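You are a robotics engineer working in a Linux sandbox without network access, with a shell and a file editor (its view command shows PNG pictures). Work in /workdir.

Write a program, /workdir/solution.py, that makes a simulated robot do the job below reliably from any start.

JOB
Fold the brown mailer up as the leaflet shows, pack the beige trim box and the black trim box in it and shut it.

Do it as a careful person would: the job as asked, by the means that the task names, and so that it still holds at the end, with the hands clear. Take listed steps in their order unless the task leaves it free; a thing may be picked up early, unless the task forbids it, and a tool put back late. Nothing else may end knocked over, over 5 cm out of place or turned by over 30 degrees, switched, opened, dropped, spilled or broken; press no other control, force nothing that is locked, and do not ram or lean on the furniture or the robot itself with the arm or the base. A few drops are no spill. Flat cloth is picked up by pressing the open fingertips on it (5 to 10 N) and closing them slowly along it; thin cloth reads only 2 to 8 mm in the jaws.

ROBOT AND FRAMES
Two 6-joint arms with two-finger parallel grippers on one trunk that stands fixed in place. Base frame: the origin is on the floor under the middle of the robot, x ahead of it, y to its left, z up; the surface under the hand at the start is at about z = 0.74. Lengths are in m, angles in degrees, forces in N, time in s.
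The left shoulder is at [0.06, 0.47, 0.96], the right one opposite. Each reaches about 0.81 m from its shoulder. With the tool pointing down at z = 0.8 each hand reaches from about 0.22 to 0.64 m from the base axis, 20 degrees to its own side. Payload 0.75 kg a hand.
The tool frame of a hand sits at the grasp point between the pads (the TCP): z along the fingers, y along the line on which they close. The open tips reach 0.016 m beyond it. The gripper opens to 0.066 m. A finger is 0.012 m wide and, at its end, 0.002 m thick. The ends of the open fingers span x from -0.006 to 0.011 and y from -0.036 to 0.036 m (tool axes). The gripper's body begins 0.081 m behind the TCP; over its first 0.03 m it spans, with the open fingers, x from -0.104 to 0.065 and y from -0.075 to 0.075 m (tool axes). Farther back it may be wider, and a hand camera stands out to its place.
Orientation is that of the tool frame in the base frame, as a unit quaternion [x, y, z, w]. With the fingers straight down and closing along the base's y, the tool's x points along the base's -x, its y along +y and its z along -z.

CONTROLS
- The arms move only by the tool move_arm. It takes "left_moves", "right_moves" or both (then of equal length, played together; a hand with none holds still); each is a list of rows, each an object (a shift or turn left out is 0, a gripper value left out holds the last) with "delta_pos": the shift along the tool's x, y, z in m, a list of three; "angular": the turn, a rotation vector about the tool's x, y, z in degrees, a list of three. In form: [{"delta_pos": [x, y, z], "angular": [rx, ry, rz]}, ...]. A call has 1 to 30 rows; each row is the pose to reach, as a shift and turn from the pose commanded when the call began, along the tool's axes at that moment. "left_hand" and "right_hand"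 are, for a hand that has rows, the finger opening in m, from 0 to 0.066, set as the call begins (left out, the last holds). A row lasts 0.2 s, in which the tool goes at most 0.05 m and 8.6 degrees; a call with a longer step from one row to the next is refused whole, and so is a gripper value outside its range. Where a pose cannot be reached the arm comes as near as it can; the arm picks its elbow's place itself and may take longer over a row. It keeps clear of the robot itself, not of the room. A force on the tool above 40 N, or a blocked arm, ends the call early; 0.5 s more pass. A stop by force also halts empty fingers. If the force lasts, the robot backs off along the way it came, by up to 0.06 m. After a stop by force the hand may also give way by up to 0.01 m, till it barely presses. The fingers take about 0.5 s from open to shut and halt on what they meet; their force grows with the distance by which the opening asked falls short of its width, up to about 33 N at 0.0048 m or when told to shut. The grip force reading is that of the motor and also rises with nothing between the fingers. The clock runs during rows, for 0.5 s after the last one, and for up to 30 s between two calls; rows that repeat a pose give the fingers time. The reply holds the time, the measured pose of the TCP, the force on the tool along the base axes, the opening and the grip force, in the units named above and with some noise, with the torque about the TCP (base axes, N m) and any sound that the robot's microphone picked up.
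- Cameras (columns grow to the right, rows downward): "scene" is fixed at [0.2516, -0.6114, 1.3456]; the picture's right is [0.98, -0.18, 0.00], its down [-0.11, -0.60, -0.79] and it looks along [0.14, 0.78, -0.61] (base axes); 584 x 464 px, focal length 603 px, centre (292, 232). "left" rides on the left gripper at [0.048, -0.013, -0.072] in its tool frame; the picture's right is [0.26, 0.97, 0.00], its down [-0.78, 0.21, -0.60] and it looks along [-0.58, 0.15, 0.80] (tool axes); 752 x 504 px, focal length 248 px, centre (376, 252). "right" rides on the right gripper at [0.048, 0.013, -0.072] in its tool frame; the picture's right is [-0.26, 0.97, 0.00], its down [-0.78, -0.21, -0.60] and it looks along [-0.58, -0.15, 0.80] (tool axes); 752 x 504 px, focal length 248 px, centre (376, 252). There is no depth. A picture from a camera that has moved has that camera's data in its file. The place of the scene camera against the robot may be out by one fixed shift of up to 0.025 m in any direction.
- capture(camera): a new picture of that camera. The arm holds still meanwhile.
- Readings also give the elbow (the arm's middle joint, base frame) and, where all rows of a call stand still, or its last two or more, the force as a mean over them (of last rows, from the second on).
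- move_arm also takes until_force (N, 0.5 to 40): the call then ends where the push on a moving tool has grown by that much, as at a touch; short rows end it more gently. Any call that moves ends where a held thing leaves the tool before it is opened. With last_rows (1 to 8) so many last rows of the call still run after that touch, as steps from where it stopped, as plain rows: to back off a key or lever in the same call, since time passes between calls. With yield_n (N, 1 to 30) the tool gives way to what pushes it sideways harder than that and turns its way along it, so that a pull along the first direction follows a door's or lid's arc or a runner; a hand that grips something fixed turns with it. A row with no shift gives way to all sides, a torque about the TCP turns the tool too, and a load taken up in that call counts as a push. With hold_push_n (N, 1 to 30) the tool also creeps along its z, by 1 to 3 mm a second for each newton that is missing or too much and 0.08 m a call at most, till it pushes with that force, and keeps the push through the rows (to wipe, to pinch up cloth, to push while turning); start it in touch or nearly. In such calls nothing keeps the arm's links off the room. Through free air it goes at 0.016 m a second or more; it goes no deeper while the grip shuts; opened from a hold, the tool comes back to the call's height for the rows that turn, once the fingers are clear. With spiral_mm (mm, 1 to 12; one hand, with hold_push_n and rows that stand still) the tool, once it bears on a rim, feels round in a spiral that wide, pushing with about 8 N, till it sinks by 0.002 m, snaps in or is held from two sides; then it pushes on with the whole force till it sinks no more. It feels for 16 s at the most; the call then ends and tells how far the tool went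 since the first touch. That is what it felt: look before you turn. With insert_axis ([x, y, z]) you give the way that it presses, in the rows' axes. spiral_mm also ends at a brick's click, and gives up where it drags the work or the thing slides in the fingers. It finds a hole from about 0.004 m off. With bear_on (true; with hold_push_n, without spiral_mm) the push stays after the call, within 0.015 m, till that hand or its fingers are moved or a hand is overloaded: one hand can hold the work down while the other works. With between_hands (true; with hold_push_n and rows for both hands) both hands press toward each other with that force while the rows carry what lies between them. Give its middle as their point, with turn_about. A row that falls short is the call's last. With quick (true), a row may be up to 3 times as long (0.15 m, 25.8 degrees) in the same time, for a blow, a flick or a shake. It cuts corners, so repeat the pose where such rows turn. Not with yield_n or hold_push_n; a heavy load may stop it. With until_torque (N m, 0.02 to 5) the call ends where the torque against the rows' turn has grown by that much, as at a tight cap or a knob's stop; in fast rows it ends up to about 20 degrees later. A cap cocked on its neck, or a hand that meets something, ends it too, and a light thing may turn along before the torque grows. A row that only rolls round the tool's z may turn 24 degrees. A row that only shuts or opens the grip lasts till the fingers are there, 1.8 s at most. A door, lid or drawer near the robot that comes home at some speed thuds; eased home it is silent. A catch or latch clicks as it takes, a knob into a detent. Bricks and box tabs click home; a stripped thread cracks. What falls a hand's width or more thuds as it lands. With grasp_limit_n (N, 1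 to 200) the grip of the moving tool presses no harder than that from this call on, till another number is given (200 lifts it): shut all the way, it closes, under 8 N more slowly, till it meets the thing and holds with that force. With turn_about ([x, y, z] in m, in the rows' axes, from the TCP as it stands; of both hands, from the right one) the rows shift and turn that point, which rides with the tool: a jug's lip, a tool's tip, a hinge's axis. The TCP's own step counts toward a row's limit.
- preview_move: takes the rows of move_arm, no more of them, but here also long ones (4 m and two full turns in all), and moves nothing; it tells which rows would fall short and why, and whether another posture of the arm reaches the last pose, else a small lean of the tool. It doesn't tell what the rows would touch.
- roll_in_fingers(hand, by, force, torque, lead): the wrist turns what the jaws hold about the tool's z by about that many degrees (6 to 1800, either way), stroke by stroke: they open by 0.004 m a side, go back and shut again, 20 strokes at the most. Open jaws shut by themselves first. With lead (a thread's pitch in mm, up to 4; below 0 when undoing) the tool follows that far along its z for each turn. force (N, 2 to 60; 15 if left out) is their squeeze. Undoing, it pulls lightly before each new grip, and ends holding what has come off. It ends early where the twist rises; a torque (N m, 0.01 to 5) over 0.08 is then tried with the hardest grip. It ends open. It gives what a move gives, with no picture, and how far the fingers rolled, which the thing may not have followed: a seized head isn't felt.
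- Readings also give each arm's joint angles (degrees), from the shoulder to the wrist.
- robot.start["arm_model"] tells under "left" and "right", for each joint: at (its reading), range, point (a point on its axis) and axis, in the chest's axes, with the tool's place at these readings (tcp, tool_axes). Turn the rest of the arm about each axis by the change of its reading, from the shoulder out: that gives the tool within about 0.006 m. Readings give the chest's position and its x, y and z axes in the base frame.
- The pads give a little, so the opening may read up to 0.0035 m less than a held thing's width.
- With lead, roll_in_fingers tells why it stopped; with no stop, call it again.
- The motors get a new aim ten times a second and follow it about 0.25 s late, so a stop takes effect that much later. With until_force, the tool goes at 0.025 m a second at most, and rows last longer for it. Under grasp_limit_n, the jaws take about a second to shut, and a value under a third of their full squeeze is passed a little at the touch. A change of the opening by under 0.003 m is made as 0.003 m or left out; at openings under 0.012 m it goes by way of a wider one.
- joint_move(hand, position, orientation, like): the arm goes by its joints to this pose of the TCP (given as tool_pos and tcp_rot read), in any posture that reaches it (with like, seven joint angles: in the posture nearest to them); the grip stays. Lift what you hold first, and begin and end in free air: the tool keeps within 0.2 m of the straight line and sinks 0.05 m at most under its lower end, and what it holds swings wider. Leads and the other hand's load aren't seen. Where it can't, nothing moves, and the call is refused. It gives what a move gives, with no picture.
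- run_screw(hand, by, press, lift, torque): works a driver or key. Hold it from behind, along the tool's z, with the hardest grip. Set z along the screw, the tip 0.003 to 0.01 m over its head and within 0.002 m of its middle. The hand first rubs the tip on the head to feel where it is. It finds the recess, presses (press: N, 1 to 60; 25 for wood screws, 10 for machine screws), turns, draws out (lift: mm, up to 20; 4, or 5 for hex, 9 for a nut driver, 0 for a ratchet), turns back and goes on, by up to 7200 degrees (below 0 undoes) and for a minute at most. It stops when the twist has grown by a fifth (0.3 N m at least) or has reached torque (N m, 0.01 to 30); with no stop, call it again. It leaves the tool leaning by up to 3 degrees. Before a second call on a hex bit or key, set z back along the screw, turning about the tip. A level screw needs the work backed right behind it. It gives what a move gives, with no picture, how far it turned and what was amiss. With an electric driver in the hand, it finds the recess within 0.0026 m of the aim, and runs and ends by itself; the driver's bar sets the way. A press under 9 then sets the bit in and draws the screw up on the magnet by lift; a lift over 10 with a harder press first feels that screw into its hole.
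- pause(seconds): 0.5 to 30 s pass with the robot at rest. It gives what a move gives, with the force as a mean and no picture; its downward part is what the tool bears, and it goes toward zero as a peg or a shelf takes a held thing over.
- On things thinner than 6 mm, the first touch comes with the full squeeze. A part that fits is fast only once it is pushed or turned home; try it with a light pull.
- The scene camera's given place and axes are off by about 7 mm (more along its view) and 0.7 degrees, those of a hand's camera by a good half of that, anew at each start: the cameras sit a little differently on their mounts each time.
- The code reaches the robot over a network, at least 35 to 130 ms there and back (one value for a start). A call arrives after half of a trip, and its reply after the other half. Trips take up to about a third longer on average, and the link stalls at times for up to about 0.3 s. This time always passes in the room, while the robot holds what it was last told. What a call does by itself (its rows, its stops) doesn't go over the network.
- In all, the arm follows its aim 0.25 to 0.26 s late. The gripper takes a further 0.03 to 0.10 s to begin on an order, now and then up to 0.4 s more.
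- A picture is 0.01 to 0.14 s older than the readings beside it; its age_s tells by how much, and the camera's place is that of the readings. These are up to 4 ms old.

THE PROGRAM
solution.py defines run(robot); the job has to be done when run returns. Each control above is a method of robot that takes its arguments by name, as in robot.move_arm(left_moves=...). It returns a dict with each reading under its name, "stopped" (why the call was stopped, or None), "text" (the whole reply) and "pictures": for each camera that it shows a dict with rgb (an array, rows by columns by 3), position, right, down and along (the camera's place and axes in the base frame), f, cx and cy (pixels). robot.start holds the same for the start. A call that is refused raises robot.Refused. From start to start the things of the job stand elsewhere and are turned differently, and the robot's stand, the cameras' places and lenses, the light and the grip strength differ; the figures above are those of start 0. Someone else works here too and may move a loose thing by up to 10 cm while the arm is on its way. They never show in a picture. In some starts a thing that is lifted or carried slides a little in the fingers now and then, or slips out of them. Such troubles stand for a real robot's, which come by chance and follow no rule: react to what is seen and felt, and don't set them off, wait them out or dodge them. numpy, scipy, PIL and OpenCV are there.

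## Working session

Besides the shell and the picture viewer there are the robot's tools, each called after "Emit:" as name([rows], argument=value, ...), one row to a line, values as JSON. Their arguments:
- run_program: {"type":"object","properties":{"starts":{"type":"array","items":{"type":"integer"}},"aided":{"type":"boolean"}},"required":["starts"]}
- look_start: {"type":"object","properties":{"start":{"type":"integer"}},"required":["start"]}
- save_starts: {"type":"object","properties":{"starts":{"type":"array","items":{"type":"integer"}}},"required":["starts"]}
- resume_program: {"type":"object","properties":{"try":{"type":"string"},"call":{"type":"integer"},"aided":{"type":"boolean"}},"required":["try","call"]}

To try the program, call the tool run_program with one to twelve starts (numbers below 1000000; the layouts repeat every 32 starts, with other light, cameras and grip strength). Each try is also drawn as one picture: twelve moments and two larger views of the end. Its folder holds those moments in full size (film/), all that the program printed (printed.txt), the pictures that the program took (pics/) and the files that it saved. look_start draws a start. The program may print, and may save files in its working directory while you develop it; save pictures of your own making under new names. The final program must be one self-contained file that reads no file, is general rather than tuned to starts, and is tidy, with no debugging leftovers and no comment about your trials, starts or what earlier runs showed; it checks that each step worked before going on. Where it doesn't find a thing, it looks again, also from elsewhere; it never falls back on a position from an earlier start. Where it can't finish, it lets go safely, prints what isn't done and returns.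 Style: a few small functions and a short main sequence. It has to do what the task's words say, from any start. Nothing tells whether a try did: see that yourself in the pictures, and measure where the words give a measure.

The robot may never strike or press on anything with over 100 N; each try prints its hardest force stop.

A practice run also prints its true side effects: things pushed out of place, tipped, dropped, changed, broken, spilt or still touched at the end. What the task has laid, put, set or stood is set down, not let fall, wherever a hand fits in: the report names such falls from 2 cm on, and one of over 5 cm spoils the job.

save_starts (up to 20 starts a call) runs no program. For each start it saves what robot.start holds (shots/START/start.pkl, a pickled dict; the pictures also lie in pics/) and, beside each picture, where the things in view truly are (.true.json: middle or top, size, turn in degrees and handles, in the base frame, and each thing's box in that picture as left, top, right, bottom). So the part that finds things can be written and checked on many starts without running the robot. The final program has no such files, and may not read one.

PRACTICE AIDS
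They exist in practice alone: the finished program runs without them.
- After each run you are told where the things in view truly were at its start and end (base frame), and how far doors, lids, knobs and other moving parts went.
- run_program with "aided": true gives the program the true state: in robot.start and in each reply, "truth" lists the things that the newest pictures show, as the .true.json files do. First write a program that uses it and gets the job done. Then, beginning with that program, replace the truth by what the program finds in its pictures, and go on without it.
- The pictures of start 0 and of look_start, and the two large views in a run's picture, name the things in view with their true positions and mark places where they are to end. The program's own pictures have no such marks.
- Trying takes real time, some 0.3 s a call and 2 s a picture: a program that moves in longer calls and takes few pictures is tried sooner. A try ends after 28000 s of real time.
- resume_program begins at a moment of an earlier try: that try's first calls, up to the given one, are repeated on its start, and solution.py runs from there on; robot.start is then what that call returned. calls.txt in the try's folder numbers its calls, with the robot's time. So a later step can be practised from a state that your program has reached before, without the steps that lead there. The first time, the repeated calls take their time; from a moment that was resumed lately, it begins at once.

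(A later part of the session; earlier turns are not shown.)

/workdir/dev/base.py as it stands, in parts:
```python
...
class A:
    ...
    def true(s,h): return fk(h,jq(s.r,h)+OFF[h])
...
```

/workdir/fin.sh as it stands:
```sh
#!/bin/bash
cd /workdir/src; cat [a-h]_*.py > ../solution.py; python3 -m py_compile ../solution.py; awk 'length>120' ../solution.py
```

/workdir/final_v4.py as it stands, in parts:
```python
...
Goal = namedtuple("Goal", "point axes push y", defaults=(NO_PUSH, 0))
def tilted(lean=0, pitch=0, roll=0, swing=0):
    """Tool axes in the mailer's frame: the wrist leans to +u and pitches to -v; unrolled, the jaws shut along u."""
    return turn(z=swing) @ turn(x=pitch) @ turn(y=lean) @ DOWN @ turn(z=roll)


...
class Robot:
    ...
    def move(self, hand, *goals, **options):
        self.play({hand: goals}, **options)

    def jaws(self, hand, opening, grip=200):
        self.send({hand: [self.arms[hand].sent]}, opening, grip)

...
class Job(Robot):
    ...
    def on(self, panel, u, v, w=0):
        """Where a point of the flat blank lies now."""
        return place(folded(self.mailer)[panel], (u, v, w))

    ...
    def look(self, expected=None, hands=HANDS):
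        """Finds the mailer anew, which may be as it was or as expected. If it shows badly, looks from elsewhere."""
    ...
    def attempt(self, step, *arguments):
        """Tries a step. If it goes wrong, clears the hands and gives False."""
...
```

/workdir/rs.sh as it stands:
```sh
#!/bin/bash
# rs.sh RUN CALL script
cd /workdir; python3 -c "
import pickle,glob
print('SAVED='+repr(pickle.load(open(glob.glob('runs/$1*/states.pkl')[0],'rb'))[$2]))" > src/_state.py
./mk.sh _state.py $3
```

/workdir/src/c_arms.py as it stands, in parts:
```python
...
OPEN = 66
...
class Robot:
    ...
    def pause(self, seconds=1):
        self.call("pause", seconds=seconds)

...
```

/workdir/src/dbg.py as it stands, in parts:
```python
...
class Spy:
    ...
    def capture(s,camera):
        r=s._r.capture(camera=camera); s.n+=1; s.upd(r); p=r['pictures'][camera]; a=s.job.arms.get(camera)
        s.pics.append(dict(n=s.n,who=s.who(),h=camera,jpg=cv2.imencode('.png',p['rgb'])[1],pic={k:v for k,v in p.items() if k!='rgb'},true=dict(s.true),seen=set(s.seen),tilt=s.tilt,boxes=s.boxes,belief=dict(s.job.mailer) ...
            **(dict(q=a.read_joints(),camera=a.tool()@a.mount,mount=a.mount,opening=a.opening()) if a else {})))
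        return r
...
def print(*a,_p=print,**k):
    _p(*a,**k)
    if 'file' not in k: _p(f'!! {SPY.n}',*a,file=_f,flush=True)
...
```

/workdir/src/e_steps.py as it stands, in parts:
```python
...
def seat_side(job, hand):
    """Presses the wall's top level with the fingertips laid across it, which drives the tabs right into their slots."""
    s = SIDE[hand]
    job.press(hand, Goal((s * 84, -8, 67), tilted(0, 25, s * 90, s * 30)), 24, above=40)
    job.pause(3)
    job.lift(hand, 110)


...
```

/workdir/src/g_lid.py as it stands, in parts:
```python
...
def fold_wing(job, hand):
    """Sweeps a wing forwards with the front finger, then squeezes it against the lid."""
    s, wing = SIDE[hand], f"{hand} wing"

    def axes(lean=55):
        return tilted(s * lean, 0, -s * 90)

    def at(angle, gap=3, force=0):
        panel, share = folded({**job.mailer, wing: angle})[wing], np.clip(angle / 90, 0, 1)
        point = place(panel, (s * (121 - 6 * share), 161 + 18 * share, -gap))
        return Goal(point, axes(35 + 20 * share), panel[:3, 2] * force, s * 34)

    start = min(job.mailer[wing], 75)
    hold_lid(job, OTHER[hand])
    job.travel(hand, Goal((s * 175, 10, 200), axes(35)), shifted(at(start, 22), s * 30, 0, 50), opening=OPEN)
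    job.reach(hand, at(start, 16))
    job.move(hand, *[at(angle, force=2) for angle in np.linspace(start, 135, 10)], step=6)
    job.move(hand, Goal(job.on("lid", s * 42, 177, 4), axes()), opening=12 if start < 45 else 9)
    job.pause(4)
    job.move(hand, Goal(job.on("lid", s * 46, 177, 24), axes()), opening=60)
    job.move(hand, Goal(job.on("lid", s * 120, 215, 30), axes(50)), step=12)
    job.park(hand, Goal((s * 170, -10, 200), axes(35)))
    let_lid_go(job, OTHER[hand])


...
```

Emit:
run_program(starts=[529,542], aided=true)

```text
start 529: the program ran to its end; ended at 1545 s after 720 calls; force stops 0; side effects: none; picture: runs/132_start529/film.png
truly, at the start (base frame, m): brown mailer middle [0.256, 0.09, 0.741], turned -75.0 degrees; trim box middle [0.272, -0.228, 0.75], turned 147.0 degrees; brown mailer inside top [0.26, 0.091, 0.743], turned -75.0 degrees; trim box middle [0.516, -0.139, 0.75], turned -110.0 degrees; brown mailer right inner wall middle [0.304, -0.093, 0.741], turned to 0.0 degrees (shut 90.0, open 0.0); brown mailer right wall top middle [0.295, -0.06, 0.741], turned to 0.0 degrees (shut 90.0, open 0.0); brown mailer back wall middle [0.339, 0.111, 0.741], turned to -0.0 degrees (shut 90.0, open 0.0); brown mailer right back ear middle [0.365, 0.006, 0.741], turned to 0.0 degrees (shut 90.0, open 0.0); brown mailer lid middle [0.42, 0.133, 0.741], turned to -0.0 degrees (shut 90.0, open 0.0); brown mailer right outer wall middle [0.286, -0.026, 0.741], turned to -0.0 degrees (shut 90.0, open 0.0); brown mailer right lid wing middle [0.446, 0.036, 0.741], turned to 0.0 degrees (shut 90.0, open 0.0); brown mailer left back ear middle [0.31, 0.216, 0.741], turned to 0.0 degrees (shut 90.0, open 0.0); brown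 mailer left lid wing middle [0.395, 0.23, 0.741], turned to 0.0 degrees (shut 90.0, open 0.0); brown mailer left outer wall middle [0.226, 0.206, 0.741], turned to -0.0 degrees (shut 90.0, open 0.0); brown mailer right front ear middle [0.202, -0.036, 0.741], turned to -0.0 degrees (shut 90.0, open 0.0); brown mailer tuck flap middle [0.498, 0.153, 0.741], turned to -0.0 degrees (shut 90.0, open 0.0)
truly, at the end (base frame, m): brown mailer right wall top middle [0.375, -0.051, 0.805], turned to 89.9 degrees (shut 90.0, open 0.0); brown mailer left wall top middle [0.38, 0.12, 0.805], turned to 89.5 degrees (shut 90.0, open 0.0); brown mailer right outer wall middle [0.375, -0.054, 0.773], turned to 89.6 degrees (shut 90.0, open 0.0); brown mailer right lid wing middle [0.377, -0.041, 0.779], turned to 93.7 degrees (shut 90.0, open 0.0); brown mailer right inner wall middle [0.375, -0.047, 0.774], turned to 89.5 degrees (shut 90.0, open 0.0); brown mailer left outer wall middle [0.38, 0.123, 0.773], turned to 89.6 degrees (shut 90.0, open 0.0); brown mailer left lid wing middle [0.381, 0.109, 0.779], turned to 95.3 degrees (shut 90.0, open 0.0); brown mailer left inner wall middle [0.38, 0.116, 0.774], turned to 89.8 degrees (shut 90.0, open 0.0); brown mailer lid middle [0.378, 0.035, 0.802], turned to 91.3 degrees (shut 90.0, open 0.0); brown mailer front wall middle [0.323, 0.036, 0.773], turned to 89.2 degrees (shut 90.0, open 0.0); leather swatch middle [0.301, 0.49, 0.758], turned -90.0 degrees; brown mailer back wall middle [0.431, 0.033, 0.773], turned to 91.1 degrees (shut 90.0, open 0.0); leather swatch middle [0.379, 0.49, 0.758], turned -90.0 degrees; leather swatch middle [0.223, 0.49, 0.758], turned -90.0 degrees; swatch rest middle [0.34, 0.49, 0.748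], turned -90.0 degrees; leather swatch middle [0.457, 0.49, 0.758], turned -90.0 degrees
truly, parts that move: brown mailer right inner wall turns from 90 (shut) to 0 (open) degrees: 0 at the start, 0 to 110.4 on the way, 89.5 at the end; brown mailer right wall top turns from 90 (shut) to 0 (open) degrees: 0 at the start, -0.1 to 97.6 on the way, 89.9 at the end; brown mailer back wall turns from 90 (shut) to 0 (open) degrees: -0 at the start, -0 to 149.9 on the way, 91.1 at the end; brown mailer right back ear turns from 90 (shut) to 0 (open) degrees: 0 at the start, -34 to 160.5 on the way, 89.5 at the end; brown mailer lid turns from 90 (shut) to 0 (open) degrees: -0 at the start, -7.5 to 91.3 on the way, 91.3 at the end; brown mailer right outer wall turns from 90 (shut) to 0 (open) degrees: -0 at the start, -0.1 to 91.1 on the way, 89.6 at the end; brown mailer right lid wing turns from 90 (shut) to 0 (open) degrees: 0 at the start, 0 to 170 on the way, 93.7 at the end; brown mailer left back ear turns from 90 (shut) to 0 (open) degrees: 0 at the start, -34.3 to 164.6 on the way, 89.5 at the end
done

start 542: the program ran to its end; ended at 1461 s after 701 calls; force stops 0; side effects: none; picture: runs/132_start542/film.png
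truly, at the start (base frame, m): brown mailer middle [0.321, -0.024, 0.741], turned -93.0 degrees; trim box middle [0.307, -0.342, 0.75], turned -115.0 degrees; brown mailer inside top [0.325, -0.024, 0.743], turned -93.0 degrees; trim box middle [0.462, -0.269, 0.75], turned -169.0 degrees; brown mailer front wall middle [0.236, -0.02, 0.741], turned to 0.0 degrees (shut 90.0, open 0.0); brown mailer left front ear middle [0.242, 0.089, 0.741], turned to -0.0 degrees (shut 90.0, open 0.0); brown mailer left outer wall middle [0.327, 0.096, 0.741], turned to -0.0 degrees (shut 90.0, open 0.0); brown mailer left wall top middle [0.328, 0.131, 0.741], turned to 0.0 degrees (shut 90.0, open 0.0); brown mailer back wall middle [0.407, -0.027, 0.741], turned to -0.0 degrees (shut 90.0, open 0.0); brown mailer left back ear middle [0.41, 0.081, 0.741], turned to 0.0 degrees (shut 90.0, open 0.0); brown mailer right front ear middle [0.233, -0.128, 0.741], turned to -0.0 degrees (shut 90.0, open 0.0); brown mailer right outer wall middle [0.316, -0.143, 0.741], turned to -0.0 degrees (shut 90.0, open 0.0); brown mailer left inner wall middle [0.33, 0.165, 0.741], turned to 0.0 degrees (shut 90.0, open 0.0); brown mailer right back ear middle [0.401, -0.136, 0.741], turned to 0.0 degrees (shut 90.0, open 0.0); brown mailer right wall top middle [0.315, -0.178, 0.741], turned to 0.0 degrees (shut 90.0, open 0.0); brown mailer lid middle [0.491, -0.031, 0.741], turned to -0.0 degrees (shut 90.0, open 0.0)
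truly, at the end (base frame, m): brown mailer right wall top middle [0.375, -0.046, 0.805], turned to 87.7 degrees (shut 90.0, open 0.0); brown mailer left wall top middle [0.381, 0.125, 0.805], turned to 89.9 degrees (shut 90.0, open 0.0); brown mailer right outer wall middle [0.375, -0.049, 0.773], turned to 89.6 degrees (shut 90.0, open 0.0); brown mailer right lid wing middle [0.377, -0.036, 0.779], turned to 93.7 degrees (shut 90.0, open 0.0); brown mailer right inner wall middle [0.375, -0.042, 0.774], turned to 91.7 degrees (shut 90.0, open 0.0); brown mailer left outer wall middle [0.381, 0.128, 0.773], turned to 89.6 degrees (shut 90.0, open 0.0); brown mailer left lid wing middle [0.382, 0.115, 0.779], turned to 94.3 degrees (shut 90.0, open 0.0); brown mailer left inner wall middle [0.381, 0.121, 0.774], turned to 89.4 degrees (shut 90.0, open 0.0); leather swatch middle [0.273, 0.44, 0.758], turned -90.0 degrees; brown mailer lid middle [0.379, 0.039, 0.802], turned to 91.3 degrees (shut 90.0, open 0.0); leather swatch middle [0.351, 0.44, 0.758], turned -90.0 degrees; brown mailer front wall middle [0.324, 0.041, 0.773], turned to 89.2 degrees (shut 90.0, open 0.0); swatch rest middle [0.39, 0.44, 0.748], turned -90.0 degrees; leather swatch middle [0.429, 0.44, 0.758], turned -90.0 degrees; brown mailer back wall middle [0.432, 0.038, 0.773], turned to 91.1 degrees (shut 90.0, open 0.0); leather swatch middle [0.507, 0.44, 0.758], turned -90.0 degrees
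truly, parts that move: brown mailer front wall turns from 90 (shut) to 0 (open) degrees: 0 at the start, 0 to 139.5 on the way, 89.2 at the end; brown mailer left front ear turns from 90 (shut) to 0 (open) degrees: -0 at the start, -11.2 to 165.6 on the way, 89.5 at the end; brown mailer left outer wall turns from 90 (shut) to 0 (open) degrees: -0 at the start, -0.1 to 90.6 on the way, 89.6 at the end; brown mailer left wall top turns from 90 (shut) to 0 (open) degrees: 0 at the start, -0.1 to 98.1 on the way, 89.9 at the end; brown mailer back wall turns from 90 (shut) to 0 (open) degrees: -0 at the start, -0 to 147.1 on the way, 91.1 at the end; brown mailer left back ear turns from 90 (shut) to 0 (open) degrees: 0 at the start, -26 to 167.3 on the way, 89.5 at the end; brown mailer right front ear turns from 90 (shut) to 0 (open) degrees: -0 at the start, -9.4 to 164.5 on the way, 89.5 at the end; brown mailer right outer wall turns from 90 (shut) to 0 (open) degrees: -0 at the start, -0.1 to 91.1 on the way, 89.6 at the end
done
```

```bash
cd /workdir; cp final_v4.py solution.py; for d in runs/132_*; do echo $d; grep -E "seat_side|bear_on<press|fold_wing|lock_side.*click" $d/out.txt | tail -34 | cut -c1-150; done; echo; sed -n 505,530p runs/131_start529/calls.txt | tr '\n' ';'; echo; sed -n 650,680p runs/131_start542/calls.txt | tr '\n' ';'
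```

```text
runs/132_start529
#296 bear_on<press r (144 -1 5) e(-2 -1 3) F(7 -6 9) y=58
#297 bear_on<press r (145 0 4) e(-1 0 -1) F(-1 4 25) x=350
#462 lock_side<fold_side r (87 -5 16) e(-2 -2 0) F(0 1 20) g9.2 heard: click, click innerR=99 topR=82
#468 bear_on<press r (84 -7 66) e(0 1 0) F(1 -1 4) 
#469 bear_on<press r (85 -8 65) e(1 0 -1) F(3 0 24) innerR=90 topR=89
.471 lift<seat_side r (84 -7 108) e(-1 0 -2) F(1 -2 -5) 
#529 lock_side<fold_side l (-85 -5 19) e(5 -2 3) F(-1 -4 25) g9.0 heard: click, click innerL=99 topL=81
#536 bear_on<press l (-85 -9 66) e(-1 -1 0) F(-1 0 5) 
#537 bear_on<press l (-85 -8 65) e(-1 0 -1) F(0 0 23) innerL=92 topL=87
.539 lift<seat_side l (-83 -9 110) e(1 0 0) F(-1 -2 -5) 
== 638  >> fold_wing right
#641 hold_lid<fold_wing l (-29 53 208) e(-1 0 -1) F(-5 -8 0) g55.9 
#643 hold_lid<fold_wing l (-27 54 209) e(1 2 0) F(2 6 10) g2.1 
.644 travel<fold_wing r (150 111 158) e(0 -1 0) 
.645 reach<fold_wing r (120 71 108) e(-1 -2 0) F(6 -9 2) 
#646 fold_wing<attempt r (54 28 126) e(1 4 0) F(8 -9 2) wingR=142
#647 fold_wing<attempt r (41 51 123) e(-1 -1 -2) F(6 -6 2) g12.6 wingR=170
#649 fold_wing<attempt r (45 31 124) e(-1 -1 0) F(-7 8 -4) g59.8 wingR=99
#650 fold_wing<attempt r (120 27 163) e(0 2 0) F(-6 8 -3) g59.8 wingR=94
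#654 let_lid_go<fold_wing l (-78 53 261) e(-1 1 2) F(5 8 0) g49.7 
== 659 wingR=94 >> fold_wing left
#662 hold_lid<fold_wing r (29 49 209) e(1 0 0) F(9 -8 -1) g55.9 
#664 hold_lid<fold_wing r (28 52 209) e(0 0 0) F(6 -7 5) g2.1 
.665 travel<fold_wing l (-151 111 157) e(0 0 -1) 
.666 reach<fold_wing l (-120 72 108) e(1 1 -1) F(1 2 4) 
#667 fold_wing<attempt l (-54 27 128) e(-1 2 1) F(-6 -8 2) x=371 lid=-2 wingL=135
#668 fold_wing<attempt l (-44 55 125) e(-2 3 1) F(-1 1 3) g9.9 x=377 wingL=168
#670 fold_wing<attempt l (-46 32 125) e(0 1 1) F(4 8 -4) g60.0 wingL=96
#671 fold_wing<attempt l (-120 26 163) e(0 0 1) F(4 8 -3) g60.0 
#675 let_lid_go<fold_wing r (78 56 260) e(-1 0 1) F(-8 9 0) g49.7 
#683 bear_on<press r (84 -4 66) e(0 1 1) F(4 -3 5) 
#684 bear_on<press r (85 -4 66) e(1 1 0) F(0 -1 16) 
#704 bear_on<press r (84 -5 66) e(0 0 1) F(2 -3 5) 
#705 bear_on<press r (84 -5 66) e(0 0 0) F(-2 1 16) 
runs/132_start542
#252 bear_on<press r (145 2 5) e(-1 2 4) F(4 -5 8) 
#253 bear_on<press r (144 1 5) e(-2 1 0) F(-5 3 21) 
#439 relax<lock_side r (82 -9 10) e(1 -4 -1) F(7 -4 -4) g8.6 heard: click, click x=334 back=87
#444 bear_on<press r (84 -7 67) e(0 1 1) F(0 1 5) 
#445 bear_on<press r (85 -6 66) e(1 2 -1) F(-1 1 23) topR=84 innerR=95
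.447 lift<seat_side r (84 -6 109) e(0 1 -1) F(0 0 -4) 
#508 lock_side<fold_side l (-85 -4 21) e(4 -1 5) F(1 -2 26) g8.8 heard: click, click topL=81 innerL=99
#514 bear_on<press l (-84 -8 67) e(0 0 1) F(-2 -2 6) 
#515 bear_on<press l (-85 -8 67) e(-1 0 -1) F(2 2 24) topL=87 innerL=92
.517 lift<seat_side l (-84 -8 109) e(0 0 -1) F(0 -2 -6) 
== 617  >> fold_wing right
#622 hold_lid<fold_wing l (-28 55 208) e(0 -1 -2) F(-7 -7 0) g56.0 
#624 hold_lid<fold_wing l (-27 55 209) e(1 3 0) F(4 6 10) g2.0 
.625 travel<fold_wing r (152 112 158) e(1 1 0) 
.626 reach<fold_wing r (121 70 108) e(1 -1 0) F(4 -7 2) 
#627 fold_wing<attempt r (54 28 127) e(1 4 1) F(7 -7 2) wingR=142
#628 fold_wing<attempt r (40 49 124) e(-2 -3 0) F(6 -7 2) g12.2 wingR=169
#630 fold_wing<attempt r (46 32 123) e(0 1 -1) F(-5 8 -3) g60.3 wingR=104
#631 fold_wing<attempt r (120 25 162) e(0 0 0) F(-5 6 -4) g60.3 wingR=94
#635 let_lid_go<fold_wing l (-78 53 257) e(-1 1 -1) F(5 7 0) g50.0 
== 640 wingR=94 >> fold_wing left
#643 hold_lid<fold_wing r (29 51 207) e(1 -1 -2) F(7 -7 0) g56.0 
#645 hold_lid<fold_wing r (26 51 209) e(-2 -1 0) F(0 0 9) g2.2 
.646 travel<fold_wing l (-152 110 157) e(-1 -1 -1) 
.647 reach<fold_wing l (-120 70 108) e(1 -1 0) F(-1 0 2) 
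#648 fold_wing<attempt l (-55 27 128) e(-1 3 1) F(-7 -9 2) lid=2 wingL=142 tuck=-2
#649 fold_wing<attempt l (-41 51 125) e(1 0 1) F(-1 -1 3) g11.9 x=377 wingL=168
#651 fold_wing<attempt l (-46 33 124) e(0 1 0) F(4 9 -4) g60.5 wingL=97
#652 fold_wing<attempt l (-120 27 163) e(0 1 1) F(3 7 -3) g60.5 wingL=94
#656 let_lid_go<fold_wing r (78 52 259) e(0 1 0) F(-7 9 1) g50.6 
#664 bear_on<press r (83 -5 67) e(-1 0 2) F(-1 -1 5) 
#665 bear_on<press r (84 -5 66) e(0 0 -1) F(-2 0 13) 
#685 bear_on<press r (82 -5 67) e(-2 0 2) F(5 -5 6) 
#686 bear_on<press r (84 -4 65) e(0 1 -2) F(-3 0 13) tilt=2

505 1097.7 s move_arm;506 1098.9 s move_arm;507 1105.0 s move_arm;508 1108.2 s move_arm;509 1109.1 s move_arm;510 1110.1 s move_arm;511 1110.2 s capture;512 1110.4 s capture;513 1116.8 s move_arm;514 1120.1 s move_arm;515 1121.3 s move_arm;516 1122.9 s move_arm;517 1125.2 s move_arm;518 1127.0 s move_arm;519 1127.9 s move_arm;520 1128.0 s capture;521 1131.7 s move_arm;522 1133.0 s move_arm;523 1134.2 s move_arm;524 1139.3 s move_arm;525 1140.5 s move_arm;526 1141.5 s move_arm;527 1142.4 s move_arm;528 1143.2 s move_arm;529 1144.6 s move_arm;530 1145.6 s move_arm;
650 1348.7 s move_arm;651 1349.6 s move_arm;652 1349.7 s capture;653 1349.8 s capture;654 1356.0 s move_arm;655 1357.1 s move_arm;656 1358.5 s move_arm;657 1361.5 s move_arm;658 1362.5 s move_arm;659 1367.7 s move_arm;660 1369.0 s move_arm;661 1370.2 s move_arm;662 1373.2 s move_arm;663 1374.4 s move_arm;664 1379.0 s pause;665 1380.2 s move_arm;666 1382.2 s move_arm;667 1387.4 s move_arm;668 1388.2 s move_arm;669 1389.3 s move_arm;670 1390.5 s move_arm;671 1395.4 s move_arm;672 1396.5 s move_arm;673 1397.5 s move_arm;674 1397.6 s capture;675 1397.7 s capture;676 1401.8 s move_arm;677 1403.0 s move_arm;678 1404.3 s move_arm;679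 1405.7 s move_arm;680 1410.5 s move_arm;
```

```bash
cd /workdir; awk '$4=="pause" && $1>440' runs/131_start529/calls.txt | tr '\n' ';'; echo; sed -n 470,492p runs/131_start529/calls.txt | tr '\n' ';'; cat > solution.py <<'E'
def run(robot):
    def show(tag, r):
        print(tag, {t['name'][13:]: round(t['now'], 1) for t in r.get('truth', []) if 'now' in t and any(k in t['name'] for k in ('wing', 'top', 'lid', 'back wall'))},
              [(t['centre'], t['yaw']) for t in r.get('truth', []) if t['name'] == 'brown mailer'], r.get('left_opening'), r.get('right_opening'), r.get('right_wrist_force'))
    show('start', robot.start)
    show('left', robot.capture(camera='left'))
    show('right', robot.capture(camera='right'))
E
```

```text
473 1032.9 s pause;475 1035.4 s pause;484 1053.2 s pause;539 1157.2 s pause;541 1159.2 s pause;550 1178.0 s pause;661 1401.5 s pause;682 1451.0 s pause;703 1498.1 s pause;725 1554.3 s pause;
470 1029.6 s move_arm;471 1030.5 s move_arm;472 1031.8 s move_arm;473 1032.9 s pause;474 1034.3 s move_arm;475 1035.4 s pause;476 1037.3 s move_arm;477 1038.9 s move_arm;478 1039.9 s move_arm;479 1041.4 s move_arm;480 1045.0 s move_arm;481 1046.1 s move_arm;482 1047.5 s move_arm;483 1049.5 s move_arm;484 1053.2 s pause;485 1055.6 s move_arm;486 1061.5 s move_arm;487 1063.9 s move_arm;488 1065.5 s move_arm;489 1066.6 s move_arm;490 1067.8 s move_arm;491 1073.7 s move_arm;492 1076.9 s move_arm;
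```

Emit:
resume_program(try="131_start542", call=664, aided=true)

```text
start 542: the program ran to its end; ended at 1379 s after 2 calls; force stops 0; side effects: ml box lid is still touched; ml box flap is still touched; ml box left dust is still touched; picture: runs/133_start542/film.png
truly, at the start (base frame, m): brown mailer middle [0.321, -0.024, 0.741], turned -93.0 degrees; trim box middle [0.307, -0.342, 0.75], turned -115.0 degrees; brown mailer inside top [0.325, -0.024, 0.743], turned -93.0 degrees; trim box middle [0.462, -0.269, 0.75], turned -169.0 degrees; brown mailer front wall middle [0.236, -0.02, 0.741], turned to 0.0 degrees (shut 90.0, open 0.0); brown mailer left front ear middle [0.242, 0.089, 0.741], turned to -0.0 degrees (shut 90.0, open 0.0); brown mailer left outer wall middle [0.327, 0.096, 0.741], turned to -0.0 degrees (shut 90.0, open 0.0); brown mailer left wall top middle [0.328, 0.131, 0.741], turned to 0.0 degrees (shut 90.0, open 0.0); brown mailer back wall middle [0.407, -0.027, 0.741], turned to -0.0 degrees (shut 90.0, open 0.0); brown mailer left back ear middle [0.41, 0.081, 0.741], turned to 0.0 degrees (shut 90.0, open 0.0); brown mailer right front ear middle [0.233, -0.128, 0.741], turned to -0.0 degrees (shut 90.0, open 0.0); brown mailer right outer wall middle [0.316, -0.143, 0.741], turned to -0.0 degrees (shut 90.0, open 0.0); brown mailer left inner wall middle [0.33, 0.165, 0.741], turned to 0.0 degrees (shut 90.0, open 0.0); brown mailer right back ear middle [0.401, -0.136, 0.741], turned to 0.0 degrees (shut 90.0, open 0.0); brown mailer right wall top middle [0.315, -0.178, 0.741], turned to 0.0 degrees (shut 90.0, open 0.0); brown mailer lid middle [0.491, -0.031, 0.741], turned to -0.0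 degrees (shut 90.0, open 0.0)
truly, at the end (base frame, m): brown mailer middle [0.378, 0.044, 0.742], turned -91.0 degrees; trim box middle [0.384, 0.074, 0.753], turned -1.0 degrees; brown mailer inside top [0.382, 0.044, 0.743], turned -91.0 degrees; trim box middle [0.386, 0.021, 0.753], turned 179.0 degrees; brown mailer left lid wing middle [0.429, 0.097, 0.857], turned to 170.7 degrees (shut 90.0, open 0.0); brown mailer tuck flap middle [0.431, 0.043, 0.937], turned to 0.2 degrees (shut 90.0, open 0.0); brown mailer lid middle [0.431, 0.043, 0.857], turned to 0.2 degrees (shut 90.0, open 0.0); brown mailer left wall top middle [0.379, 0.129, 0.805], turned to 89.1 degrees (shut 90.0, open 0.0); brown mailer left back ear middle [0.409, 0.129, 0.772], turned to 89.5 degrees (shut 90.0, open 0.0); brown mailer back wall middle [0.432, 0.043, 0.773], turned to 90.1 degrees (shut 90.0, open 0.0); brown mailer right lid wing middle [0.407, -0.031, 0.857], turned to 96.6 degrees (shut 90.0, open 0.0); brown mailer left inner wall middle [0.379, 0.125, 0.774], turned to 90.2 degrees (shut 90.0, open 0.0); brown mailer left outer wall middle [0.379, 0.133, 0.773], turned to 89.6 degrees (shut 90.0, open 0.0); brown mailer left front ear middle [0.349, 0.13, 0.772], turned to 89.5 degrees (shut 90.0, open 0.0); brown mailer front wall middle [0.324, 0.045, 0.773], turned to 89.8 degrees (shut 90.0, open 0.0); brown mailer right wall top middle [0.376, -0.041, 0.805], turned to 90.2 degrees (shut 90.0, open 0.0)
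truly, parts that move: brown mailer front wall turns from 90 (shut) to 0 (open) degrees: 0 at the start, 0 to 139.2 on the way, 89.8 at the end; brown mailer left front ear turns from 90 (shut) to 0 (open) degrees: -0 at the start, -10.5 to 165.7 on the way, 89.5 at the end; brown mailer left outer wall turns from 90 (shut) to 0 (open) degrees: -0 at the start, -0 to 90.6 on the way, 89.6 at the end; brown mailer left wall top turns from 90 (shut) to 0 (open) degrees: 0 at the start, -0.2 to 99 on the way, 89.1 at the end; brown mailer back wall turns from 90 (shut) to 0 (open) degrees: -0 at the start, -0 to 147.1 on the way, 90.1 at the end; brown mailer left back ear turns from 90 (shut) to 0 (open) degrees: 0 at the start, -26.2 to 168.2 on the way, 89.5 at the end; brown mailer right front ear turns from 90 (shut) to 0 (open) degrees: -0 at the start, -8.9 to 163.9 on the way, 89.5 at the end; brown mailer right outer wall turns from 90 (shut) to 0 (open) degrees: -0 at the start, -0.1 to 91 on the way, 89.6 at the end
start {'left lid wing': 170.7, 'lid': 0.2, 'left wall top': 89.1, 'back wall': 90.1, 'right lid wing': 96.6, 'right wall top': 90.2} [([0.378, 0.044, 0.742], -91.0)] 0.0095 0.0022 [-2.6, -1.3, 6.0]
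left {'left lid wing': 170.7, 'lid': 0.2, 'left wall top': 89.1, 'back wall': 90.1, 'right lid wing': 96.6, 'right wall top': 90.2} [([0.378, 0.044, 0.742], -91.0)] None None None
right {'left lid wing': 170.7, 'lid': 0.2, 'left wall top': 89.1, 'back wall': 90.1, 'right lid wing': 96.6, 'right wall top': 90.2} [([0.378, 0.044, 0.742], -91.0)] None None None
```

Emit:
resume_program(try="131_start542", call=675, aided=true)

```text
start 542: the program ran to its end; ended at 1398 s after 2 calls; force stops 0; side effects: none; picture: runs/134_start542/film.png
truly, at the start (base frame, m): brown mailer middle [0.321, -0.024, 0.741], turned -93.0 degrees; trim box middle [0.307, -0.342, 0.75], turned -115.0 degrees; brown mailer inside top [0.325, -0.024, 0.743], turned -93.0 degrees; trim box middle [0.462, -0.269, 0.75], turned -169.0 degrees; brown mailer front wall middle [0.236, -0.02, 0.741], turned to 0.0 degrees (shut 90.0, open 0.0); brown mailer left front ear middle [0.242, 0.089, 0.741], turned to -0.0 degrees (shut 90.0, open 0.0); brown mailer left outer wall middle [0.327, 0.096, 0.741], turned to -0.0 degrees (shut 90.0, open 0.0); brown mailer left wall top middle [0.328, 0.131, 0.741], turned to 0.0 degrees (shut 90.0, open 0.0); brown mailer back wall middle [0.407, -0.027, 0.741], turned to -0.0 degrees (shut 90.0, open 0.0); brown mailer left back ear middle [0.41, 0.081, 0.741], turned to 0.0 degrees (shut 90.0, open 0.0); brown mailer right front ear middle [0.233, -0.128, 0.741], turned to -0.0 degrees (shut 90.0, open 0.0); brown mailer right outer wall middle [0.316, -0.143, 0.741], turned to -0.0 degrees (shut 90.0, open 0.0); brown mailer left inner wall middle [0.33, 0.165, 0.741], turned to 0.0 degrees (shut 90.0, open 0.0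); brown mailer right back ear middle [0.401, -0.136, 0.741], turned to 0.0 degrees (shut 90.0, open 0.0); brown mailer right wall top middle [0.315, -0.178, 0.741], turned to 0.0 degrees (shut 90.0, open 0.0); brown mailer lid middle [0.491, -0.031, 0.741], turned to -0.0 degrees (shut 90.0, open 0.0)
truly, at the end (base frame, m): brown mailer middle [0.378, 0.044, 0.741], turned -91.0 degrees; trim box middle [0.384, 0.074, 0.753], turned -1.0 degrees; brown mailer inside top [0.382, 0.044, 0.743], turned -91.0 degrees; trim box middle [0.386, 0.021, 0.753], turned 179.0 degrees; brown mailer right lid wing middle [0.407, -0.031, 0.857], turned to 96.6 degrees (shut 90.0, open 0.0); brown mailer left lid wing middle [0.41, 0.116, 0.857], turned to 101.5 degrees (shut 90.0, open 0.0); brown mailer right wall top middle [0.376, -0.041, 0.805], turned to 90.2 degrees (shut 90.0, open 0.0); brown mailer left wall top middle [0.379, 0.129, 0.805], turned to 89.1 degrees (shut 90.0, open 0.0); brown mailer tuck flap middle [0.431, 0.043, 0.937], turned to 0.2 degrees (shut 90.0, open 0.0); brown mailer right outer wall middle [0.376, -0.045, 0.773], turned to 89.6 degrees (shut 90.0, open 0.0); brown mailer left outer wall middle [0.379, 0.132, 0.773], turned to 89.6 degrees (shut 90.0, open 0.0); brown mailer right inner wall middle [0.376, -0.037, 0.774], turned to 89.2 degrees (shut 90.0, open 0.0); brown mailer left inner wall middle [0.379, 0.125, 0.774], turned to 90.2 degrees (shut 90.0, open 0.0); brown mailer lid middle [0.431, 0.043, 0.857], turned to 0.0 degrees (shut 90.0, open 0.0); leather swatch middle [0.273, 0.44, 0.758], turned -90.0 degrees; leather swatch middle [0.351, 0.44, 0.758], turned -90.0 degrees
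truly, parts that move: brown mailer front wall turns from 90 (shut) to 0 (open) degrees: 0 at the start, 0 to 89.8 on the way, 89.8 at the end; brown mailer left front ear turns from 90 (shut) to 0 (open) degrees: -0 at the start, -0 to 89.5 on the way, 89.5 at the end; brown mailer left outer wall turns from 90 (shut) to 0 (open) degrees: -0 at the start, -0 to 89.6 on the way, 89.6 at the end; brown mailer left wall top turns from 90 (shut) to 0 (open) degrees: 0 at the start, 0 to 89.1 on the way, 89.1 at the end; brown mailer back wall turns from 90 (shut) to 0 (open) degrees: -0 at the start, -0 to 90.1 on the way, 90.1 at the end; brown mailer left back ear turns from 90 (shut) to 0 (open) degrees: 0 at the start, 0 to 89.5 on the way, 89.5 at the end; brown mailer right front ear turns from 90 (shut) to 0 (open) degrees: -0 at the start, -0 to 89.5 on the way, 89.5 at the end; brown mailer right outer wall turns from 90 (shut) to 0 (open) degrees: -0 at the start, -0 to 89.6 on the way, 89.6 at the end
start {'right lid wing': 96.6, 'left lid wing': 101.5, 'right wall top': 90.2, 'left wall top': 89.1, 'lid': 0.0} [([0.378, 0.044, 0.741], -91.0)] 0.0661 0.0661 [3.0, 2.2, -2.0]
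left {'right lid wing': 96.6, 'left lid wing': 101.5, 'right wall top': 90.2, 'left wall top': 89.1, 'lid': 0.0} [([0.378, 0.044, 0.741], -91.0)] None None None
right {'right lid wing': 96.6, 'left lid wing': 101.5, 'right wall top': 90.2, 'left wall top': 89.1, 'lid': 0.0} [([0.378, 0.044, 0.741], -91.0)] None None None
```

```bash
cd /workdir; cp final_v4.py solution.py; cp -r src src_bak9; tail -n 20 src/x2.py src/x3.py; python3 - <<'E'
def sub(f,a,b):
    s=open(f).read(); assert s.count(a)==1,(f,a,s.count(a)); open(f,'w').write(s.replace(a,b))
sub('src/g_lid.py','''    job.move(hand, Goal(job.on("lid", s * 42, 177, 4), axes()), opening=12 if start < 45 else 9)
''','''    job.move(hand, Goal(job.on("lid", s * 42, 177, 4), axes()), opening=42)
    job.jaws(hand, 12 if start < 45 else 9)
''')
sub('src/e_steps.py','Goal((s * 84, -8, 67), tilted(0, 25, s * 90, s * 30))','Goal((s * 82, -8, 67), tilted(0, 25, s * 90, s * 30))')
E
cat > src/x5.py <<'E'
def main(job):
    for side in ("right","left"):
        job.attempt(fold_wing,side); job.look({f"{side} wing":99}); print(side,SPY.true[f"{side} wing"],round(job.mailer[f"{side} wing"],1))
E
grep -E "^== .*(fold_side|STAGE roll)" runs/132_*/out.txt | cut -c1-140; ./rs.sh 132_start542 617 x5.py
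```

```text
==> src/x2.py <==
def main(job):
    for h in HANDS:
        job.anchor(h); job.arms[h].restart()
    job.believe(dict(x=369,y=39,yaw=-90)); job.look()
    pack(job); print('packed')

==> src/x3.py <==

def main(job):
    for h in HANDS:
        job.anchor(h); job.arms[h].restart()
    job.believe({**locked('right'),'right tabs':0}); job.look()
    log('true',{short(k):round(v,1) for k,v in SPY.true.items()})
    log('seen',{short(k):round(v,1) for k,v in job.mailer.items()})
    hold_front(job,'left'); job.look(hands=['right'])
    c=job.clicks
    seat_side(job,'right'); job.park('right'); let_go(job,'left'); job.look()
    log('true',{short(k):round(v,1) for k,v in SPY.true.items()})
    print('clicks',job.clicks-c)
runs/132_start529/out.txt:== 428 back=88 >> STAGE roll the side walls in
runs/132_start529/out.txt:== 428  >> fold_side right
runs/132_start529/out.txt:== 498 x=379 y=38 yaw=-97 >> fold_side left
runs/132_start542/out.txt:== 384 x=348 back=86 >> STAGE roll the side walls in
runs/132_start542/out.txt:== 400 x=341 y=66 yaw=-85 >> fold_side right
runs/132_start542/out.txt:== 474 x=374 y=46 yaw=-95 back=89 >> fold_side left
```

Emit:
resume_program(try="132_start542", call=617, aided=true)

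```text
start 542: the program ran to its end; ended at 1368 s after 45 calls; force stops 0; side effects: none; picture: runs/135_start542/film.png
truly, at the start (base frame, m): brown mailer middle [0.321, -0.024, 0.741], turned -93.0 degrees; trim box middle [0.307, -0.342, 0.75], turned -115.0 degrees; brown mailer inside top [0.325, -0.024, 0.743], turned -93.0 degrees; trim box middle [0.462, -0.269, 0.75], turned -169.0 degrees; brown mailer front wall middle [0.236, -0.02, 0.741], turned to 0.0 degrees (shut 90.0, open 0.0); brown mailer left front ear middle [0.242, 0.089, 0.741], turned to -0.0 degrees (shut 90.0, open 0.0); brown mailer left outer wall middle [0.327, 0.096, 0.741], turned to -0.0 degrees (shut 90.0, open 0.0); brown mailer left wall top middle [0.328, 0.131, 0.741], turned to 0.0 degrees (shut 90.0, open 0.0); brown mailer back wall middle [0.407, -0.027, 0.741], turned to -0.0 degrees (shut 90.0, open 0.0); brown mailer left back ear middle [0.41, 0.081, 0.741], turned to 0.0 degrees (shut 90.0, open 0.0); brown mailer right front ear middle [0.233, -0.128, 0.741], turned to -0.0 degrees (shut 90.0, open 0.0); brown mailer right outer wall middle [0.316, -0.143, 0.741], turned to -0.0 degrees (shut 90.0, open 0.0); brown mailer left inner wall middle [0.33, 0.165, 0.741], turned to 0.0 degrees (shut 90.0, open 0.0); brown mailer right back ear middle [0.401, -0.136, 0.741], turned to 0.0 degrees (shut 90.0, open 0.0); brown mailer right wall top middle [0.315, -0.178, 0.741], turned to 0.0 degrees (shut 90.0, open 0.0); brown mailer lid middle [0.491, -0.031, 0.741], turned to -0.0 degrees (shut 90.0, open 0.0)
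truly, at the end (base frame, m): brown mailer middle [0.376, 0.045, 0.741], turned -90.0 degrees; trim box middle [0.384, 0.075, 0.753], turned -1.0 degrees; brown mailer inside top [0.38, 0.045, 0.743], turned -90.0 degrees; trim box middle [0.383, 0.023, 0.753], turned 180.0 degrees; brown mailer right lid wing middle [0.405, -0.029, 0.857], turned to 98.6 degrees (shut 90.0, open 0.0); brown mailer left lid wing middle [0.406, 0.122, 0.857], turned to 89.0 degrees (shut 90.0, open 0.0); brown mailer right wall top middle [0.375, -0.04, 0.805], turned to 87.5 degrees (shut 90.0, open 0.0); brown mailer left wall top middle [0.376, 0.13, 0.805], turned to 89.9 degrees (shut 90.0, open 0.0); brown mailer tuck flap middle [0.427, 0.044, 0.937], turned to -1.1 degrees (shut 90.0, open 0.0); brown mailer right outer wall middle [0.375, -0.044, 0.773], turned to 89.6 degrees (shut 90.0, open 0.0); brown mailer left outer wall middle [0.376, 0.133, 0.773], turned to 89.6 degrees (shut 90.0, open 0.0); brown mailer right inner wall middle [0.375, -0.037, 0.774], turned to 91.9 degrees (shut 90.0, open 0.0); brown mailer left inner wall middle [0.376, 0.126, 0.774], turned to 89.4 degrees (shut 90.0, open 0.0); brown mailer lid middle [0.428, 0.044, 0.857], turned to 1.0 degrees (shut 90.0, open 0.0); leather swatch middle [0.273, 0.44, 0.758], turned -90.0 degrees; leather swatch middle [0.351, 0.44, 0.758], turned -90.0 degrees
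truly, parts that move: brown mailer front wall turns from 90 (shut) to 0 (open) degrees: 0 at the start, 0 to 139.5 on the way, 89.9 at the end; brown mailer left front ear turns from 90 (shut) to 0 (open) degrees: -0 at the start, -11.2 to 165.6 on the way, 89.5 at the end; brown mailer left outer wall turns from 90 (shut) to 0 (open) degrees: -0 at the start, -0.1 to 90.6 on the way, 89.6 at the end; brown mailer left wall top turns from 90 (shut) to 0 (open) degrees: 0 at the start, -0.1 to 98.1 on the way, 89.9 at the end; brown mailer back wall turns from 90 (shut) to 0 (open) degrees: -0 at the start, -0 to 147.1 on the way, 90.3 at the end; brown mailer left back ear turns from 90 (shut) to 0 (open) degrees: 0 at the start, -26 to 167.3 on the way, 89.5 at the end; brown mailer right front ear turns from 90 (shut) to 0 (open) degrees: -0 at the start, -9.4 to 164.5 on the way, 89.5 at the end; brown mailer right outer wall turns from 90 (shut) to 0 (open) degrees: -0 at the start, -0.1 to 91.1 on the way, 89.6 at the end
right 98.7 97.3
left 89.0 90.1
```

```bash
cd /workdir; cp final_v4.py solution.py; grep -E "fold_wing|pause" runs/135_start542/out.txt | grep -v "hold_lid\|let_lid\|travel" | cut -c1-150
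```

```text
== 617 x=374 y=45 yaw=-90 front=90 fearL=90 outerL=90 topL=90 back=89 bearL=90 fearR=90 outerR=90 innerL=89 bearR=90 topR=88 innerR=92 >> fold_wing ri
.624 reach<fold_wing r (119 71 108) e(-2 -1 0) F(4 -6 2) 
.625 reach<fold_wing r (121 72 108) e(0 1 0) F(5 -8 2) 
#626 fold_wing<attempt r (56 27 127) e(2 3 0) F(8 -7 3) wingR=139
#627 fold_wing<attempt r (43 51 124) e(1 0 0) F(6 -6 2) g42.1 wingR=151
#628 jaws<fold_wing r (40 49 123) e(-2 -2 -1) F(5 -5 3) g12.2 wingR=168
#630 fold_wing<attempt r (48 31 123) e(2 0 -2) F(-6 8 -4) g60.3 wingR=99
#631 fold_wing<attempt r (121 25 161) e(1 0 -1) F(-5 6 -4) g60.3 
== 640 wingR=99 >> fold_wing left
.647 reach<fold_wing l (-121 70 108) e(0 -1 0) F(-1 2 3) 
#648 fold_wing<attempt l (-54 28 128) e(-1 3 2) F(-6 -8 2) wingL=142
#649 fold_wing<attempt l (-43 52 123) e(-1 0 -1) F(-1 0 3) g42.1 wingL=152
#650 jaws<fold_wing l (-40 49 122) e(2 -3 -2) F(1 2 2) g12.2 wingL=169
#652 fold_wing<attempt l (-46 33 124) e(0 1 0) F(4 8 -4) g59.6 wingL=116
#653 fold_wing<attempt l (-119 27 164) e(1 2 1) F(3 7 -4) g59.6 x=376 wingL=89
```

```bash
cd /workdir; python3 - <<'E'
def sub(f,a,b):
    s=open(f).read(); assert s.count(a)==1,(f,a,s.count(a)); open(f,'w').write(s.replace(a,b))
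sub('src/g_lid.py','''    job.move(hand, Goal(job.on("lid", s * 42, 177, 4), axes()), opening=42)
    job.jaws(hand, 12 if start < 45 else 9)
    job.pause(4)
    job.move(hand, Goal(job.on("lid", s * 46, 177, 24), axes()), opening=60)
''','''    job.move(hand, Goal(job.on("lid", s * 42, 177, 4), axes()), opening=42)
    job.jaws(hand, 15 if start < 45 else 12)
    job.pause(4)
    job.move(hand, Goal(job.on("lid", s * 44, 177, 16), axes()), opening=42)
    job.move(hand, Goal(job.on("lid", s * 46, 177, 29), axes()), opening=OPEN)
''')
E
./rs.sh 132_start542 617 x5.py
```

```text
(no output)
```

Emit:
resume_program(try="132_start542", call=617, aided=true)

```text
start 542: the program ran to its end; ended at 1369 s after 48 calls; force stops 0; side effects: none; picture: runs/136_start542/film.png
truly, at the start (base frame, m): brown mailer middle [0.321, -0.024, 0.741], turned -93.0 degrees; trim box middle [0.307, -0.342, 0.75], turned -115.0 degrees; brown mailer inside top [0.325, -0.024, 0.743], turned -93.0 degrees; trim box middle [0.462, -0.269, 0.75], turned -169.0 degrees; brown mailer front wall middle [0.236, -0.02, 0.741], turned to 0.0 degrees (shut 90.0, open 0.0); brown mailer left front ear middle [0.242, 0.089, 0.741], turned to -0.0 degrees (shut 90.0, open 0.0); brown mailer left outer wall middle [0.327, 0.096, 0.741], turned to -0.0 degrees (shut 90.0, open 0.0); brown mailer left wall top middle [0.328, 0.131, 0.741], turned to 0.0 degrees (shut 90.0, open 0.0); brown mailer back wall middle [0.407, -0.027, 0.741], turned to -0.0 degrees (shut 90.0, open 0.0); brown mailer left back ear middle [0.41, 0.081, 0.741], turned to 0.0 degrees (shut 90.0, open 0.0); brown mailer right front ear middle [0.233, -0.128, 0.741], turned to -0.0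 degrees (shut 90.0, open 0.0); brown mailer right outer wall middle [0.316, -0.143, 0.741], turned to -0.0 degrees (shut 90.0, open 0.0); brown mailer left inner wall middle [0.33, 0.165, 0.741], turned to 0.0 degrees (shut 90.0, open 0.0); brown mailer right back ear middle [0.401, -0.136, 0.741], turned to 0.0 degrees (shut 90.0, open 0.0); brown mailer right wall top middle [0.315, -0.178, 0.741], turned to 0.0 degrees (shut 90.0, open 0.0); brown mailer lid middle [0.491, -0.031, 0.741], turned to -0.0 degrees (shut 90.0, open 0.0)
truly, at the end (base frame, m): brown mailer middle [0.377, 0.045, 0.741], turned -91.0 degrees; trim box middle [0.385, 0.076, 0.753], turned -1.0 degrees; brown mailer inside top [0.381, 0.045, 0.743], turned -91.0 degrees; trim box middle [0.384, 0.024, 0.753], turned 180.0 degrees; brown mailer right lid wing middle [0.405, -0.029, 0.856], turned to 96.1 degrees (shut 90.0, open 0.0); brown mailer left lid wing middle [0.407, 0.119, 0.856], turned to 97.0 degrees (shut 90.0, open 0.0); brown mailer right wall top middle [0.376, -0.04, 0.805], turned to 87.5 degrees (shut 90.0, open 0.0); brown mailer left wall top middle [0.378, 0.131, 0.805], turned to 89.9 degrees (shut 90.0, open 0.0); brown mailer tuck flap middle [0.427, 0.045, 0.937], turned to -1.4 degrees (shut 90.0, open 0.0); brown mailer right outer wall middle [0.376, -0.043, 0.773], turned to 89.6 degrees (shut 90.0, open 0.0); brown mailer left outer wall middle [0.378, 0.134, 0.773], turned to 89.6 degrees (shut 90.0, open 0.0); brown mailer right inner wall middle [0.376, -0.036, 0.774], turned to 91.9 degrees (shut 90.0, open 0.0); brown mailer left inner wall middle [0.378, 0.127, 0.774], turned to 89.4 degrees (shut 90.0, open 0.0); brown mailer lid middle [0.429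, 0.045, 0.857], turned to 1.5 degrees (shut 90.0, open 0.0); leather swatch middle [0.273, 0.44, 0.758], turned -90.0 degrees; leather swatch middle [0.351, 0.44, 0.758], turned -90.0 degrees
truly, parts that move: brown mailer front wall turns from 90 (shut) to 0 (open) degrees: 0 at the start, 0 to 89.9 on the way, 89.9 at the end; brown mailer left front ear turns from 90 (shut) to 0 (open) degrees: -0 at the start, -0 to -0 on the way, -0 at the end; brown mailer left outer wall turns from 90 (shut) to 0 (open) degrees: -0 at the start, -0 to 89.6 on the way, 89.6 at the end; brown mailer left wall top turns from 90 (shut) to 0 (open) degrees: 0 at the start, 0 to 89.9 on the way, 89.9 at the end; brown mailer back wall turns from 90 (shut) to 0 (open) degrees: -0 at the start, -0 to 90.5 on the way, 90.5 at the end; brown mailer left back ear turns from 90 (shut) to 0 (open) degrees: 0 at the start, 0 to 0 on the way, 0 at the end; brown mailer right front ear turns from 90 (shut) to 0 (open) degrees: -0 at the start, -0 to -0 on the way, -0 at the end; brown mailer right outer wall turns from 90 (shut) to 0 (open) degrees: -0 at the start, -0 to 89.6 on the way, 89.6 at the end
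right 96.1 95.9
left 97.0 96.7
```

```bash
cd /workdir; cp final_v4.py solution.py; grep -E "fold_wing|pause" runs/136_start542/out.txt | grep -v "hold_lid\|let_lid\|travel\|reach\|==" | cut -c1-150
```

```text
#625 fold_wing<attempt r (56 27 126) e(3 3 0) F(8 -8 2) wingR=138
#626 fold_wing<attempt r (43 51 124) e(1 0 -1) F(6 -5 1) g42.1 wingR=150
#627 jaws<fold_wing r (41 49 124) e(-1 -2 0) F(4 -5 2) g15.3 wingR=165
#629 fold_wing<attempt r (46 40 123) e(2 0 -1) F(-6 8 -4) g42.3 wingR=137
#630 fold_wing<attempt r (47 28 124) e(1 1 0) F(-6 7 -5) wingR=97
#631 fold_wing<attempt r (121 26 162) e(1 1 0) F(-5 7 -3) 
#650 fold_wing<attempt l (-56 27 125) e(-3 3 -1) F(-7 -9 1) x=374 wingL=143
#651 fold_wing<attempt l (-43 53 124) e(-1 1 0) F(0 1 3) g42.1 x=377 wingL=153
#652 jaws<fold_wing l (-41 49 123) e(1 -2 -2) F(-2 -2 2) g15.3 wingL=167
#654 fold_wing<attempt l (-46 41 123) e(-2 2 -1) F(4 8 -4) g42.3 wingL=139
#655 fold_wing<attempt l (-46 29 125) e(0 3 0) F(4 7 -5) wingL=97
#656 fold_wing<attempt l (-120 27 162) e(0 2 0) F(4 8 -3) 
```

```bash
cd /workdir; sed -i 's/job.jaws(hand, 15 if start < 45 else 12)/job.jaws(hand, 17 if start < 45 else 13)/' src/g_lid.py; sed -i 's|"""Sweeps a wing forwards with the front finger, then squeezes it against the lid."""|"""Sweeps a wing forwards with the front finger, squeezes it towards the lid and lets it spring back gently."""|' src/g_lid.py; ./fin.sh; cp solution.py final_v5.py; diff final_v4.py final_v5.py
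```

```text
1401c1401
<     job.press(hand, Goal((s * 84, -8, 67), tilted(0, 25, s * 90, s * 30)), 24, above=40)
---
>     job.press(hand, Goal((s * 82, -8, 67), tilted(0, 25, s * 90, s * 30)), 24, above=40)
1705c1705
<     """Sweeps a wing forwards with the front finger, then squeezes it against the lid."""
---
>     """Sweeps a wing forwards with the front finger, squeezes it towards the lid and lets it spring back gently."""
1721c1721,1722
<     job.move(hand, Goal(job.on("lid", s * 42, 177, 4), axes()), opening=12 if start < 45 else 9)
---
>     job.move(hand, Goal(job.on("lid", s * 42, 177, 4), axes()), opening=42)
>     job.jaws(hand, 17 if start < 45 else 13)
1723c1724,1725
<     job.move(hand, Goal(job.on("lid", s * 46, 177, 24), axes()), opening=60)
---
>     job.move(hand, Goal(job.on("lid", s * 44, 177, 16), axes()), opening=42)
>     job.move(hand, Goal(job.on("lid", s * 46, 177, 29), axes()), opening=OPEN)
```

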